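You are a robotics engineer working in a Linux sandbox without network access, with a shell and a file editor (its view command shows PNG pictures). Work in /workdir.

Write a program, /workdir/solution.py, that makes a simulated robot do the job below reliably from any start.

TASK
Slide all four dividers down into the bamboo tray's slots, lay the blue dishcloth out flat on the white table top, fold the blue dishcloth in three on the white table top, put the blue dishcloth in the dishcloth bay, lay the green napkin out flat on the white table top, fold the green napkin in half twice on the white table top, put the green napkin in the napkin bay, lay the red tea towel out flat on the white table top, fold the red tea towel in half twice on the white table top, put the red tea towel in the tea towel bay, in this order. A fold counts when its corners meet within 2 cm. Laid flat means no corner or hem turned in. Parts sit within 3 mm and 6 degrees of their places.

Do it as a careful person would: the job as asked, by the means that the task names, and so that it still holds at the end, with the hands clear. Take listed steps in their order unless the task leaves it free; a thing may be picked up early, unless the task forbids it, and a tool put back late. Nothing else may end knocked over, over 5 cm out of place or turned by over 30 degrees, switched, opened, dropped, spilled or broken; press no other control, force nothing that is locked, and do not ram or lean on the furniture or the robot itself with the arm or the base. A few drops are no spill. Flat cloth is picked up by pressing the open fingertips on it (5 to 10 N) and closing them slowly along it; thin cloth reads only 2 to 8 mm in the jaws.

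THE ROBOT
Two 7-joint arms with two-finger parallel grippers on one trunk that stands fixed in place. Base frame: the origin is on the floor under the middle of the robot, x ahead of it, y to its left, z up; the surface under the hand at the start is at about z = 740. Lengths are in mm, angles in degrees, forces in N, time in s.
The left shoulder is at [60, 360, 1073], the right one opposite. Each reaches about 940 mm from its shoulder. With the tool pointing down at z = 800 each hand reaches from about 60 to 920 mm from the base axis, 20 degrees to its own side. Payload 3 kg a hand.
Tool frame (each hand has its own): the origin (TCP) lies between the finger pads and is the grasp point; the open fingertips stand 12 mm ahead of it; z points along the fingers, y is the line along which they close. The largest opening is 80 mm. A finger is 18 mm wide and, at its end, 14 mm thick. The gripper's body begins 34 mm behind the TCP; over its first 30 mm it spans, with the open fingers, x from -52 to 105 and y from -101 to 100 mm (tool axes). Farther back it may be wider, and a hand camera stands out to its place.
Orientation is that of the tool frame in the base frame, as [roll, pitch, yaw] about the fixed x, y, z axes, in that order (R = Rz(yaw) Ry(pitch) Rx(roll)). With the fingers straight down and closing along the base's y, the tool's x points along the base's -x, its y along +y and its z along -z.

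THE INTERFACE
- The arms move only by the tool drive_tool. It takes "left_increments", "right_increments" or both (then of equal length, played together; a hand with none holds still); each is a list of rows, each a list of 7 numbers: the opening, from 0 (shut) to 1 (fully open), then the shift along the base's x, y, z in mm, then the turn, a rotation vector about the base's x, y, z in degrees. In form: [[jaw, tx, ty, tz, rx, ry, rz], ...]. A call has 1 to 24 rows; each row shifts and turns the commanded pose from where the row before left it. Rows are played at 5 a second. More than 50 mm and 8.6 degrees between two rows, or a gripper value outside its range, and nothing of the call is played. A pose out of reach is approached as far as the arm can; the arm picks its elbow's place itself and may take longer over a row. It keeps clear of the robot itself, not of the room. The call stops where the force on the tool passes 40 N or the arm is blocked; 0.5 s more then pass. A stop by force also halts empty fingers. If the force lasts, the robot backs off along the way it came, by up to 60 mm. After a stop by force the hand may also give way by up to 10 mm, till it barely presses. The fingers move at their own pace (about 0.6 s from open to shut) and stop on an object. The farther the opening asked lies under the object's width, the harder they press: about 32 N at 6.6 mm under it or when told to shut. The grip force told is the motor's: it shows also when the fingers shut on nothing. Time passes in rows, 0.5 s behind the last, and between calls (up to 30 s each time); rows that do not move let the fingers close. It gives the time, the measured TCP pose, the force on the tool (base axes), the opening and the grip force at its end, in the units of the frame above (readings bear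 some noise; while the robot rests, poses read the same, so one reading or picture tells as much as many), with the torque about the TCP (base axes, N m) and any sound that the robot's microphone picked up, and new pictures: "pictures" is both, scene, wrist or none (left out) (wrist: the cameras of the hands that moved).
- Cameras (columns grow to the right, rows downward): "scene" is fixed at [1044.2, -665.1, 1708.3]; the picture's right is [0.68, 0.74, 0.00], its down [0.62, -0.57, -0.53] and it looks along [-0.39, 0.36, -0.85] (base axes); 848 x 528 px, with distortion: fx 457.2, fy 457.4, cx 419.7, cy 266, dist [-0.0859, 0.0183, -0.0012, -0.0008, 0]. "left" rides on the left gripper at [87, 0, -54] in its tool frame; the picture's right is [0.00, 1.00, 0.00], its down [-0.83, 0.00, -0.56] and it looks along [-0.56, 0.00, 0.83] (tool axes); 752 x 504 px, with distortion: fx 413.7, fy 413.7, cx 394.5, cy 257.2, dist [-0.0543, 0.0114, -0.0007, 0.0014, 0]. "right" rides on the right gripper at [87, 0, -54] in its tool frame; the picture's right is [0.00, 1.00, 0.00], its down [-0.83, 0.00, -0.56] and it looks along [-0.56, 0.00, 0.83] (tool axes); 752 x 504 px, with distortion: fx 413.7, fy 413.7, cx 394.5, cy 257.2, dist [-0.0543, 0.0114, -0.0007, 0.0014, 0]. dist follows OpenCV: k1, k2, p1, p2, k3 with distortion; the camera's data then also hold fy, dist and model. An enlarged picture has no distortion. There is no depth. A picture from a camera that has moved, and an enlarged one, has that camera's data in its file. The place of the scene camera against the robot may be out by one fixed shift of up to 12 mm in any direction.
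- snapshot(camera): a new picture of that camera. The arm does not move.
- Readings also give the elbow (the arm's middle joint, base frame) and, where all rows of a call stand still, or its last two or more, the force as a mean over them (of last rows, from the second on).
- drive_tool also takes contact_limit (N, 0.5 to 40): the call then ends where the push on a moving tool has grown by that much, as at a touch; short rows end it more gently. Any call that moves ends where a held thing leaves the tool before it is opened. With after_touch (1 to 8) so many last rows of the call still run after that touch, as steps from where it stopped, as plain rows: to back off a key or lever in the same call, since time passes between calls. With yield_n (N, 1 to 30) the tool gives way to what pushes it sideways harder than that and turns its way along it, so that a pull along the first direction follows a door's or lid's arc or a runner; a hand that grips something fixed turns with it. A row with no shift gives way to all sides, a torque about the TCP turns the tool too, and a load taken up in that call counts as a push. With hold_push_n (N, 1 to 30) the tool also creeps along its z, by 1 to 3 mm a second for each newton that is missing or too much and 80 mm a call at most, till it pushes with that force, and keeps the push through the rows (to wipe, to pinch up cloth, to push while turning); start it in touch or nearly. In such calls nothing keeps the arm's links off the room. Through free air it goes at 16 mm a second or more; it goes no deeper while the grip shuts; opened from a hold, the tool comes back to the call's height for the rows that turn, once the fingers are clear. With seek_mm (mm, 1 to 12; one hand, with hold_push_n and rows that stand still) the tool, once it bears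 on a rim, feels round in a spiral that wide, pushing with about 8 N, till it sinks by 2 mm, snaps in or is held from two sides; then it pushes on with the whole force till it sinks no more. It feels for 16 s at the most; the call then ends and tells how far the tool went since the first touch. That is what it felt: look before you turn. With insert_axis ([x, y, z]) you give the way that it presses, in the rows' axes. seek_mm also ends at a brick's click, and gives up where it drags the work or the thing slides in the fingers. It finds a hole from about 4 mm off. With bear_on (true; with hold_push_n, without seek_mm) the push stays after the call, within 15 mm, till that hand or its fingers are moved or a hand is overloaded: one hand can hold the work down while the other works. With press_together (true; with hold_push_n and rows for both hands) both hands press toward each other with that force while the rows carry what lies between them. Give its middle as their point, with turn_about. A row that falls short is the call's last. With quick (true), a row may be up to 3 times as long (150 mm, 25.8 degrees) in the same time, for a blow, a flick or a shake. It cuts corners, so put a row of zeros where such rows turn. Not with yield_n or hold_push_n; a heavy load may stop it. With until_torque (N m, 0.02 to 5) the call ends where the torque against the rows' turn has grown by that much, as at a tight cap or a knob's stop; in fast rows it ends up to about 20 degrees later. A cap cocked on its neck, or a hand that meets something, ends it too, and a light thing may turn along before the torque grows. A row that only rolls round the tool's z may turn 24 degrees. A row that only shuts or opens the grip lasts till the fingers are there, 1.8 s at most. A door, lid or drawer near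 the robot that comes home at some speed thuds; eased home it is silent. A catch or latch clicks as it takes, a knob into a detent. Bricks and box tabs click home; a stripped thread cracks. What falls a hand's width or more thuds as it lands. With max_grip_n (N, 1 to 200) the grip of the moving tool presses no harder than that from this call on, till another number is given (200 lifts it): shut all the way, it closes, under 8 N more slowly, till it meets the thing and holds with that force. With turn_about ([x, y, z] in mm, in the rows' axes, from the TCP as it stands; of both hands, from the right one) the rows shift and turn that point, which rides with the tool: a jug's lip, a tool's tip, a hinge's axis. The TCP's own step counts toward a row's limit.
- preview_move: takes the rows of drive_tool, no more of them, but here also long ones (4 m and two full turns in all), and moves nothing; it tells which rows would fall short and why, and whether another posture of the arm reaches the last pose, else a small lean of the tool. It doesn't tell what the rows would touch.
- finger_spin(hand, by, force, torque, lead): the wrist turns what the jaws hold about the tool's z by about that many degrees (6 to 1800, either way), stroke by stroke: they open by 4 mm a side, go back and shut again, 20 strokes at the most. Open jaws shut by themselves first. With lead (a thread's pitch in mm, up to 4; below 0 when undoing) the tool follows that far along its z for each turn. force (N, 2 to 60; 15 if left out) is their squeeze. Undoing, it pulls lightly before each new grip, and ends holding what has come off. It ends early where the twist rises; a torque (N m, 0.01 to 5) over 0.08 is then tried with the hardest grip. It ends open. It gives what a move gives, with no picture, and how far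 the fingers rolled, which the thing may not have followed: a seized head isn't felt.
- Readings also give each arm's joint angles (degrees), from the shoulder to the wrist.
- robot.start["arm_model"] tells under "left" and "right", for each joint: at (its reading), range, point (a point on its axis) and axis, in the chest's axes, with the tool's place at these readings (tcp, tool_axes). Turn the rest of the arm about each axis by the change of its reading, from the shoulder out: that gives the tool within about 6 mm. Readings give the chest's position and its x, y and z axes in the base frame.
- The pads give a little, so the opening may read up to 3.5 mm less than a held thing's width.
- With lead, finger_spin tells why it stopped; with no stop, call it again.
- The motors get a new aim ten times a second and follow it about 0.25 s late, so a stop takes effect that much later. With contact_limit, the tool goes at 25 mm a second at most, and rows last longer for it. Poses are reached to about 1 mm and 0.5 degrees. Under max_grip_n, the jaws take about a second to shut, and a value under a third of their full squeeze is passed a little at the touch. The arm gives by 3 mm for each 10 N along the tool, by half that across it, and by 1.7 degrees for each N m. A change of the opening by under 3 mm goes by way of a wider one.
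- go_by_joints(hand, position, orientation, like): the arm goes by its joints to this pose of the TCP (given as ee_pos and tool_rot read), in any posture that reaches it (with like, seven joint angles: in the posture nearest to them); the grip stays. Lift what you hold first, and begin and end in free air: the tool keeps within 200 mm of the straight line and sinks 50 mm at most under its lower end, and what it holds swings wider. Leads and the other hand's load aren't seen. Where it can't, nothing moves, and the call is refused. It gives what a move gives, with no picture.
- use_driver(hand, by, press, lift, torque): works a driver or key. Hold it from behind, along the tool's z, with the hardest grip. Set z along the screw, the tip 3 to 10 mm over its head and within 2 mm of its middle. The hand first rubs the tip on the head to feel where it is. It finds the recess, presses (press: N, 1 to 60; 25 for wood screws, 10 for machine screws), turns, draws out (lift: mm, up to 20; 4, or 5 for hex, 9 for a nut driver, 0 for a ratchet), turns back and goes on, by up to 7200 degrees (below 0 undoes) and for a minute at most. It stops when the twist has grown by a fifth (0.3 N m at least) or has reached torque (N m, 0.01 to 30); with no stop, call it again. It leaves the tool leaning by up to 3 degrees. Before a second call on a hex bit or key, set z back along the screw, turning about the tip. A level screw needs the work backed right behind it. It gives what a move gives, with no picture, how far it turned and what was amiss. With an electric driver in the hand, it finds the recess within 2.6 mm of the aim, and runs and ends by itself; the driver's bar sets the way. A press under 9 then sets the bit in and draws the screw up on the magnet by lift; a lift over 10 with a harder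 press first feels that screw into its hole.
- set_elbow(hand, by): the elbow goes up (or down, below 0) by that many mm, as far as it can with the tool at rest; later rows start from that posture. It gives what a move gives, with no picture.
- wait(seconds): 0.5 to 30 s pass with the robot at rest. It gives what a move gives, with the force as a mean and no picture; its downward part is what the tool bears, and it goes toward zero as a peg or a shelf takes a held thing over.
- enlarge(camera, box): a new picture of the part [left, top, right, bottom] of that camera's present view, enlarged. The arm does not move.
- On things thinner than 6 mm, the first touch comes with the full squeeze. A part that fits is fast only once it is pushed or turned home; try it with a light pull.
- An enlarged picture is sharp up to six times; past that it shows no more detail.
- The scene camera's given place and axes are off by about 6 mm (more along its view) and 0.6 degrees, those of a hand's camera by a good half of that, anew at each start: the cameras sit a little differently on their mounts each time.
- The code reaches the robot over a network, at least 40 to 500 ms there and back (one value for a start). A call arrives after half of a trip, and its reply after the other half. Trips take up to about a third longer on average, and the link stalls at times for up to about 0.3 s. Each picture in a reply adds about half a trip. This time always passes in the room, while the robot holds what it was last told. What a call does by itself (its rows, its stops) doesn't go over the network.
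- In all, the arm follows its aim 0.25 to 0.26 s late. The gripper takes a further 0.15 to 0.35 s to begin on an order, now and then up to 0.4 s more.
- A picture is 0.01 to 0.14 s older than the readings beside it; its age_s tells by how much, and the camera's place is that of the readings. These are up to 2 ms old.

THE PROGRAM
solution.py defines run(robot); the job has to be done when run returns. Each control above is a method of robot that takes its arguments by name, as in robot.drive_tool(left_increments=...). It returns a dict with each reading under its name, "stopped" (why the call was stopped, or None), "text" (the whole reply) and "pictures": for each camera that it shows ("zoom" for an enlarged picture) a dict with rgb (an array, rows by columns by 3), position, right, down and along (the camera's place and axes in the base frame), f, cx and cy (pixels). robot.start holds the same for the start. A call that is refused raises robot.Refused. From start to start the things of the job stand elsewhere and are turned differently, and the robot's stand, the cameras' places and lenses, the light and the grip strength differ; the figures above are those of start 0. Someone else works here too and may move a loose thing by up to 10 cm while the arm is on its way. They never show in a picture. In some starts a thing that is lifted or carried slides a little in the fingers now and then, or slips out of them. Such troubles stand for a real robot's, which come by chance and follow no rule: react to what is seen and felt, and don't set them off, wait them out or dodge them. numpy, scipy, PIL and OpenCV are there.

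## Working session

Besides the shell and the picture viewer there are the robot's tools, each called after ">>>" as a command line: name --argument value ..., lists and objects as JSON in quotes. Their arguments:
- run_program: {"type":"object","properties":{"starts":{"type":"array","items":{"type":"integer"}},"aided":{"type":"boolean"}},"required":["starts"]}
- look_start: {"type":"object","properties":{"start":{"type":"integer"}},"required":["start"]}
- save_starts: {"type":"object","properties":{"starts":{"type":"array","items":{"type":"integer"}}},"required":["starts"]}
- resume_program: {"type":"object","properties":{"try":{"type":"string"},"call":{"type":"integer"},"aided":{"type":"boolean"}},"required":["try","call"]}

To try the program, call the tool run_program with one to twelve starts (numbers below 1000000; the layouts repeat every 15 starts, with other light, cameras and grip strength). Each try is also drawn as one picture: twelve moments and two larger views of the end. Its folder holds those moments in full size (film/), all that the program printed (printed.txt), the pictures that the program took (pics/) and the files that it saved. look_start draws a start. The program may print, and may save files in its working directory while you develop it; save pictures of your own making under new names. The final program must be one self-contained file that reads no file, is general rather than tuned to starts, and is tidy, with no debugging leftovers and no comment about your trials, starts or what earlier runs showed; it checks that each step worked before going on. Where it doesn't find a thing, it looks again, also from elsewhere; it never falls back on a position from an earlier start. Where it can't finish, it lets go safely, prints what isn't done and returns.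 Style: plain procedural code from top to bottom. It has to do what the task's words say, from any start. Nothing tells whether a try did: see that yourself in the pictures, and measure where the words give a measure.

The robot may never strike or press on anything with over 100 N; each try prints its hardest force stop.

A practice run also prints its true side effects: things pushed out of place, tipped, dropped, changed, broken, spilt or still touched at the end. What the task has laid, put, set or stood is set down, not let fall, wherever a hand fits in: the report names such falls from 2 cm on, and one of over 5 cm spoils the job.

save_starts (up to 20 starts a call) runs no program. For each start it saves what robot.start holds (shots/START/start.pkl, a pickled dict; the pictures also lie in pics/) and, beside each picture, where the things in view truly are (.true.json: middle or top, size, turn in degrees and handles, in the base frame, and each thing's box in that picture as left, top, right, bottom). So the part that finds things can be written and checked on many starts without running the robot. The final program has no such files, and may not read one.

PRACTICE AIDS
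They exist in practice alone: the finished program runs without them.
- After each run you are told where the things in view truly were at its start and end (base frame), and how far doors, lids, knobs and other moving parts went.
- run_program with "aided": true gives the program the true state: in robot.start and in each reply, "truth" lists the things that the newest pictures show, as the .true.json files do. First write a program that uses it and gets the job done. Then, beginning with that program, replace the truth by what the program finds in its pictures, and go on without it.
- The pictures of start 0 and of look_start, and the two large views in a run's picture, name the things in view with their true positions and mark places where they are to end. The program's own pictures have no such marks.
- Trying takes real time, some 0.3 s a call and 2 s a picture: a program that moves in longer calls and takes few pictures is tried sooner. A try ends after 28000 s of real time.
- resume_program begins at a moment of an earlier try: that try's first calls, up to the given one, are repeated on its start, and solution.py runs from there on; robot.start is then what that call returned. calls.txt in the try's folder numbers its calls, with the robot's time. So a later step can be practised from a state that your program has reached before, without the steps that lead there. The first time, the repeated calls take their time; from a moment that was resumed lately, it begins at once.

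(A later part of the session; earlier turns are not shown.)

```bash
cd /workdir; cat src/f_handling.py; cat src/e_outline.py
```

```text
# ---------------------------------------------------------------- handling cloth

SIDE = {"left": 1, "right": -1}
OTHER = {"left": "right", "right": "left"}


def work_place(x, y=0.0):
    """A point of the table, with y counted from the line beside the tray on which the cloths are worked."""
    return np.array([x, np.clip(state["home"][1] + 505, -60, 60) + y, TABLE])


def reaching(hand, p, R):
    """The orientation R, leaning out no more than it must for the hand to reach p."""
    axis = heading(bearing(np.asarray(p) - SHOULDER[hand]) - 90)
    leans = np.arange(0, 71, 2.0)
    margins = [reach_margin(hand, p, turn(axis, lean) @ R) for lean in leans]
    return turn(axis, leans[np.argmax(np.minimum(margins, 8))]) @ R


def carry(hand, p, R, **pace):
    return way(hand, p, reaching(hand, p, R), **pace)


def has_cloth(hand):
    return aim(hand)[2] < 0.1 and 0.8 < opening(hand) < 40


def both_hold():
    return all(map(has_cloth, HANDS))


def see_cloth(name, near, height):
    """Look down on a cloth till all of it shows. Gives its outline, and where the picture cuts that off."""
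    for _ in range(3):
        hand = "left" if near[1] > 0 else "right"
        back = 0 if inside_tray(near) else 0.15 * height
        view = look(hand, near - [back, 0, 0], height, -180 * SIDE[hand], park(OTHER[hand]))
        outline, cut = outline_of(view, name)
        if outline is None or not cut.any():
            break
        near, height = at((outline.min(0) + outline.max(0)) / 2, TABLE), height + 40
    return outline, cut


def find_cloth(name, near, height=480):
    """As see_cloth, but a cloth that isn't there is sought all over the table. The outline is None if it is nowhere."""
    outline, cut = see_cloth(name, near, height)
    for place in (work_place(680, 300), work_place(680, -100), at(state["tray"], TABLE), work_place(900, 100)):
        if outline is None:
            outline, cut = see_cloth(name, place, 540)
    return outline, cut


def over(spot, R, height=0.0):
    """Where the TCP is when the fingertips' lowest edge stands this high over cloth at the spot."""
    edge = FINGERTIP * R[:, 2] - 9 * R[:, 0] * np.clip(R[2, 0] * 8, -1, 1)
    return at(spot, TABLE + 3 + height) - edge


def leaning(hand, spot, yaw, lean=0.0, most=24):
    """The orientation for a pinch, leaning only so that both fingertips stay level; None where the spot is out of reach."""
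    for change in sorted(range(-50, 19, 2), key=abs):
        R = tool(yaw, lean + change, yaw)
        if -most <= lean + change <= 23 and reach_margin(hand, over(spot, R, 28), R) > 2:
            return R
    return None


def press_on(poses, gaps, force):
    """Set the fingertips down on the cloth; poses gives each hand's spot and orientation. Gives whether they got there."""
    def above(height, **pace):
        return both(*[way(hand, over(spot, R, height), R, **pace) for hand, (spot, R) in poses.items()])

    for hand in poses:
        unwind(hand)
    go(both(*[carry(hand, over(spot, R, 80), R, jaw=gaps[hand], speed=450) for hand, (spot, R) in poses.items()],
            *[park(hand) for hand in HANDS if hand not in poses and not has_cloth(hand)]))
    if any(inside_tray(spot, 40) for spot, _ in poses.values()):
        go(above(9, speed=25), contact_limit=4)
    else:
        go(above(28, speed=140), above(6, speed=60))
    if any(np.linalg.norm((position(hand) - over(spot, R))[:2]) > 10 for hand, (spot, R) in poses.items()):
        note("press_on missed", [position(hand) - over(spot, R) for hand, (spot, R) in poses.items()])
        return False
    for _ in range(3):
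        go(both(*[way(hand, rows=5) for hand in poses]), hold_push_n=force)
        if all(state["reply"][hand + "_force"][2] > force / 3 for hand in poses):
            break
    return True


def pinch(poses, gaps, force=7):
    """Press the open fingertips on the cloth and close them slowly along it. Gives whether every hand got hold."""
    if press_on(poses, gaps, force):
        for _ in range(3):
            if not go(both(*[way(hand, jaw=0, rows=3) for hand in poses]), hold_push_n=force)["stopped"]:
                break
    note("pinch", {h: (gaps[h], position(h)[2], opening(h)) for h in poses})
    return all(map(has_cloth, poses))


def rise(hands, height=70):
    go(both(*[carry(hand, aim(hand)[0] + height * UP, aim(hand)[1], speed=200) for hand in hands]))


def let_go(hands, gap=60):
    if hands:
        go(both(*[way(hand, jaw=gap) for hand in hands]))
        rise(hands)


def release(hands, outward, gap):
    """Undo a pinch: the finger on the cloth's side stays where it is while the other one opens toward the bearing."""
    shifts = {hand: at(aim(hand)[1][:, 1] * (aim(hand)[1][:, 1] @ heading(outward)), 0) for hand in hands}
    if go(both(*[way(hand, aim(hand)[0] + shifts[hand] * gap / 2, jaw=gap, rows=5) for hand in hands]),
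          both(*[way(hand, rows=2) for hand in hands]))["stopped"]:
        go(both(*[way(hand, jaw=gap) for hand in hands]))
    rise(hands, 90)


def set_down_cloth():
    """Bring whatever cloth is still held well over the table, lower it, and let go with both hands."""
    for _ in range(3):
        held = [hand for hand in HANDS if has_cloth(hand)]
        nearest = min((position(hand)[0] for hand in held), default=np.inf)
        if nearest < state["edge"] + 90:
            rise(held, 70)
            inward = [state["edge"] + 230 - nearest, 0, 0]
            go(both(*[carry(hand, aim(hand)[0] + inward, aim(hand)[1], speed=150) if hand in held else park(hand) for hand in HANDS]))
    if held:
        floor = TABLE + 35 + TRAY_RIM * any(inside_tray(aim(hand)[0], 110) for hand in held)
        go(both(*[carry(hand, at(aim(hand)[0], min(floor, aim(hand)[0][2])), aim(hand)[1], speed=150) for hand in held]))
    let_go(HANDS)


def take_heap(outline, near):
    """Pinch a cloth near a point, well within its outline and clear of the tray's walls. Gives the hand that holds it, or None."""
    points, depths = inner_points(outline)
    walls = distance_to(tray_shape()[1:], state["tray"], points + 30 * UP)
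    merit = (np.minimum(depths, 40) - 3 * np.maximum(42 - walls, 0) - 3 * np.maximum(state["edge"] + 45 - points[:, 0], 0)
             - np.linalg.norm(points - near, axis=1) / 6)
    merits = {hand: merit - np.maximum(np.linalg.norm((points - SHOULDER[hand])[:, :2], axis=1) - 700, 0) ** 2 / 1000
              - 100 * (hand == "left") * inside_tray(points, 100) for hand in HANDS}
    hand = max(HANDS, key=lambda h: merits[h].max())
    spot = points[merits[hand].argmax()]
    gap = 70 if walls[merits[hand].argmax()] > 65 else 44
    R = leaning(hand, spot, bearing(spot - SHOULDER[hand]) - 180 * SIDE[hand], most=34)
    if R is not None and pinch({hand: (spot, R)}, {hand: gap}):
        return hand
    let_go([hand], gap)
    return None


def clear_work_area(names):
    """Move those of these cloths aside that lie where another one is to be spread out."""
    for name, aside in zip(names[::-1], (work_place(670, 430), work_place(880, 350))):
        near = work_place(750, 250)
        for _ in range(3):
            outline, _ = find_cloth(name, near)
            if outline is None or outline[:, 1].min() > work_place(0, 235)[1] - 40 * (outline[:, 0].min() > 790):
                break
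            shot("aside " + name, outline)
            near = middle_of(outline)
            hand = take_heap(outline, near)
            if hand:
                R, height = aim(hand)[1], TABLE + 0.75 * CLOTHS[name]["sides"][1]
                goal = aside if hand == "left" else work_place(680, 50)
                go(carry(hand, at(aim(hand)[0], height), R), carry(hand, at(goal, height), R), way(hand, rows=2),
                   carry(hand, at(goal, TABLE + 45), R, speed=150))
                near = at(position(hand), TABLE)
                set_down_cloth()


def hem_leans(axis, span):
    """The yaw and lean of each hand at a hem that runs from the right one to the left one; close together, they lean apart."""
    room = np.interp(wrap(axis - 90) + 90, [0, 45, 90, 135, 180], [255, 180, 180, 195, 285])
    lean = np.clip((room - span) / 6, 0, 17)
    return {hand: (axis - 90 - 90 * SIDE[hand], lean * (1 - 0.3 * SIDE[hand] * heading(axis)[0])) for hand in HANDS}


def hold(span, middle, height, axis, **pace):
    """The waypoint at which a held hem lies along this axis, this high over the place of its middle."""
    ways = []
    for hand, (yaw, lean) in hem_leans(axis, span).items():
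        R = tool(yaw, lean, yaw)
        ways.append(carry(hand, over(middle + SIDE[hand] * span / 2 * heading(axis), R, height), R, **pace))
    return both(*ways)


def swing(span, first, last, **pace):
    """Waypoints that take a held hem in small turns from one (middle, height, axis) to another."""
    count = max(math.ceil(abs(last[2] - first[2]) / 15), 1)
    return [hold(span, *[a + (b - a) * k / count for a, b in zip(first, last)], **pace) for k in range(count + 1)]


def axis_from(right, left):
    return wrap(bearing(left - right) - 90) + 90


# ---------------------------------------------------------------- seeing the cloths

# For each cloth: the range of its hue, the least depth of its colour, its short and long side, the length of outline
# that gives a hem's direction, the fingers' gap that pinches up one layer, and whether it is to be folded in three.
CLOTHS = {
    "blue dishcloth": {"hue": (-160, -100), "depth": 0.24, "sides": (250, 250), "leg": 12, "gap": 49, "thirds": True},
    "green napkin": {"hue": (105, 165), "depth": 0.2, "sides": (250, 250), "leg": 12, "gap": 42, "thirds": False},
    "red tea towel": {"hue": (-20, 20), "depth": 0.15, "sides": (260, 370), "leg": 24, "gap": 42, "thirds": False},
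}


def colour_test(name):
    def test(logs):
        hue, depth = hue_and_depth(logs)
        low, high = CLOTHS[name]["hue"]
        return (hue > low) & (hue < high) & (depth > CLOTHS[name]["depth"]) & (logs.max(-1) > -1.7)
    return test


def outline_of(view, name, z=TABLE + 2):
    """The cloth's outline, anticlockwise in steps of 1 mm, and for each point whether the picture is cut off there."""
    x, y = view["position"][:2]
    box = (state["edge"] - 90, 1160, max(y - 620, state["tray"][1] - 200), min(y + 620, state["tray"][1] + 1120))
    pixels = project(view, plane_grid(box, z))
    shown = sample(view["valid"], pixels) > 0.99
    mask = cv2.morphologyEx(np.uint8(colour_test(name)(sample(view["logs"], pixels)) & shown), cv2.MORPH_OPEN, np.ones((2, 2)))
    if name == "red tea towel":
        mask = cv2.morphologyEx(mask, cv2.MORPH_CLOSE, cv2.getStructuringElement(cv2.MORPH_ELLIPSE, (45, 45)))
    contours = cv2.findContours(mask, cv2.RETR_EXTERNAL, cv2.CHAIN_APPROX_NONE)[0]
    if not contours or max(map(cv2.contourArea, contours)) < 600:
        return None, None
    cells = max(contours, key=cv2.contourArea)[:, 0, ::-1]
    cut = cv2.erode(np.uint8(shown), np.ones((7, 7)), borderValue=0)[tuple(cells.T)] == 0
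    points = ndimage.gaussian_filter1d(cells + [box[0] - 0.5, box[2] - 0.5], 1.0, axis=0, mode="wrap")
    run = np.r_[0, np.cumsum(np.linalg.norm(np.diff(points, axis=0), axis=1))]
    steps = np.arange(0, run[-1] + 0.5)
    outline = np.column_stack([np.interp(steps, run, points[:, 0]), np.interp(steps, run, points[:, 1]), 0 * steps + z])
    return outline, np.interp(steps, run, cut) > 0


def area_of(outline):
    return cv2.contourArea(np.float32(outline[:, :2]))


def middle_of(outline):
    moments = cv2.moments(np.float32(outline[:, :2]))
    return np.array([moments["m10"] / moments["m00"], moments["m01"] / moments["m00"], TABLE])


def corners_of(outline, cut, span=12):
    """The outline's corners, those most like a true corner of the cloth first.

    Each has its tip, the bearing that leads from there into the cloth, its angle and its rating from 0 to 1."""
    def shifted(k):
        return np.roll(outline, -k, 0)

    ahead, behind = shifted(9) - outline, outline - shifted(-9)
    bend = np.degrees(np.arctan2(np.cross(behind, ahead)[:, 2], (ahead * behind).sum(1)))
    peaks = (bend == ndimage.maximum_filter1d(bend, 17, mode="wrap")) & (bend > 35)
    corners = []
    for i in np.flatnonzero(peaks & ~ndimage.maximum_filter1d(cut, 21, mode="wrap")):
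        lines, straight = [], []
        for side in (1, -1):
            leg = outline.take(i + side * np.arange(3, 60), 0, mode="wrap")
            start, direction = leg[:span].mean(0), unit(leg[span - 3:span + 1].mean(0) - leg[:4].mean(0))
            astray = np.abs(np.cross(leg - start, direction)[:, 2]) > span / 12 + 0.12 * np.arange(len(leg))
            lines.append((start, direction))
            straight.append(3 + np.r_[astray, True].argmax())
        (a, u), (b, v) = lines
        angle = (bearing(v) - bearing(u)) % 360
        if 10 < angle < 150:
            tip = a + u * np.cross(b - a, v)[2] / np.cross(u, v)[2]
            blunt = np.linalg.norm(outline - tip, axis=1).min() * math.sin(math.radians(angle / 2)) / 0.7
            rating = (math.exp(-((angle - 88) / (45 if angle < 88 else 25)) ** 2) * math.exp(-(max(blunt - span / 10, 0) / 1.8) ** 2)
                      * min(1, min(straight) / 28) * min(1, 0.4 + sum(straight) / 150))
            corners.append({"tip": outline[i], "inward": bearing(u) + angle / 2, "angle": angle, "rating": rating})
    return sorted(corners, key=lambda c: -c["rating"])


def covers(outline, points):
    """Whether each point lies within the outline."""
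    origin = outline[:, :2].min(0) - 2
    mask = np.zeros(np.int32(np.ptp(outline[:, :2], axis=0) + 5), np.uint8)
    cv2.fillPoly(mask, [np.int32(outline[:, 1::-1] - origin[::-1] + 0.5)], 1)
    cells = np.clip(np.int32(np.asarray(points)[..., :2] - origin + 0.5), 0, np.array(mask.shape) - 1)
    return mask[cells[..., 0], cells[..., 1]] > 0


def quadrangle_of(outline):
    """The corners (near right, far right, far left, near left) in which the outline's four sides would meet."""
    box = np.array([at(p, outline[0, 2]) for p in cv2.boxPoints(cv2.minAreaRect(np.float32(outline[:, :2])))])
    box = box[np.argsort([bearing(p - box.mean(0)) for p in box])]
    box = np.roll(box, -np.argmin(box[:, 0] + box[:, 1]), 0)
    for _ in range(2):
        sides = np.roll(box, -1, 0) - box
        lengths = np.linalg.norm(sides, axis=1)
        along = ((outline[:, None] - box) * sides).sum(2) / lengths ** 2
        nearest = np.abs(np.cross(outline[:, None] - box, sides)[..., 2] / lengths).argmin(1)
        lines = []
        for k in range(4):
            points = outline[(nearest == k) & (np.abs(along[:, k] - 0.5) < 0.44), :2]
            if len(points) < 10:
                return box
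            line = cv2.fitLine(np.float32(points), cv2.DIST_HUBER, 1.5, 0.01, 0.01).ravel()
            lines.append((at(line[2:], outline[0, 2]), at(line[:2], 0)))
        crossings = [(a, u, b, v, np.cross(u, v)[2]) for (a, u), (b, v) in zip(lines[-1:] + lines[:-1], lines)]
        if min(abs(c[4]) for c in crossings) < 0.5:
            return box
        box = np.array([a + u * np.cross(b - a, v)[2] / sine for a, u, b, v, sine in crossings])
    return box


def side_lengths(corners):
    """The lengths of the right, far, left and near side."""
    return np.linalg.norm(np.roll(corners, -1, 0) - corners, axis=1)


def departure(outline, corners):
    """How far the outline strays from the quadrangle, and the quadrangle's corners from the outline."""
    polygon = np.float32(corners[:, :2])
    astray = max(abs(cv2.pointPolygonTest(polygon, tuple(map(float, p[:2])), True)) for p in outline[::3])
    return astray, max(np.linalg.norm(outline - c, axis=1).min() for c in corners)


def seen_along(corners, direction):
    """The same corners, beginning with the side that runs most nearly along this bearing."""
    sides = np.roll(corners, -1, 0) - corners
    return np.roll(corners, -np.argmax(sides @ heading(direction) / side_lengths(corners)), 0)


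def inner_points(outline):
    """Points of the table within the outline, and how far in each of them is."""
    low, high = outline.min(0) - 4, outline.max(0) + 4
    grid = plane_grid((low[0], high[0], low[1], high[1]), TABLE, 2.0)
    depths = 2 * ndimage.distance_transform_edt(covers(outline, grid))
    return grid[depths > 0], depths[depths > 0]
```

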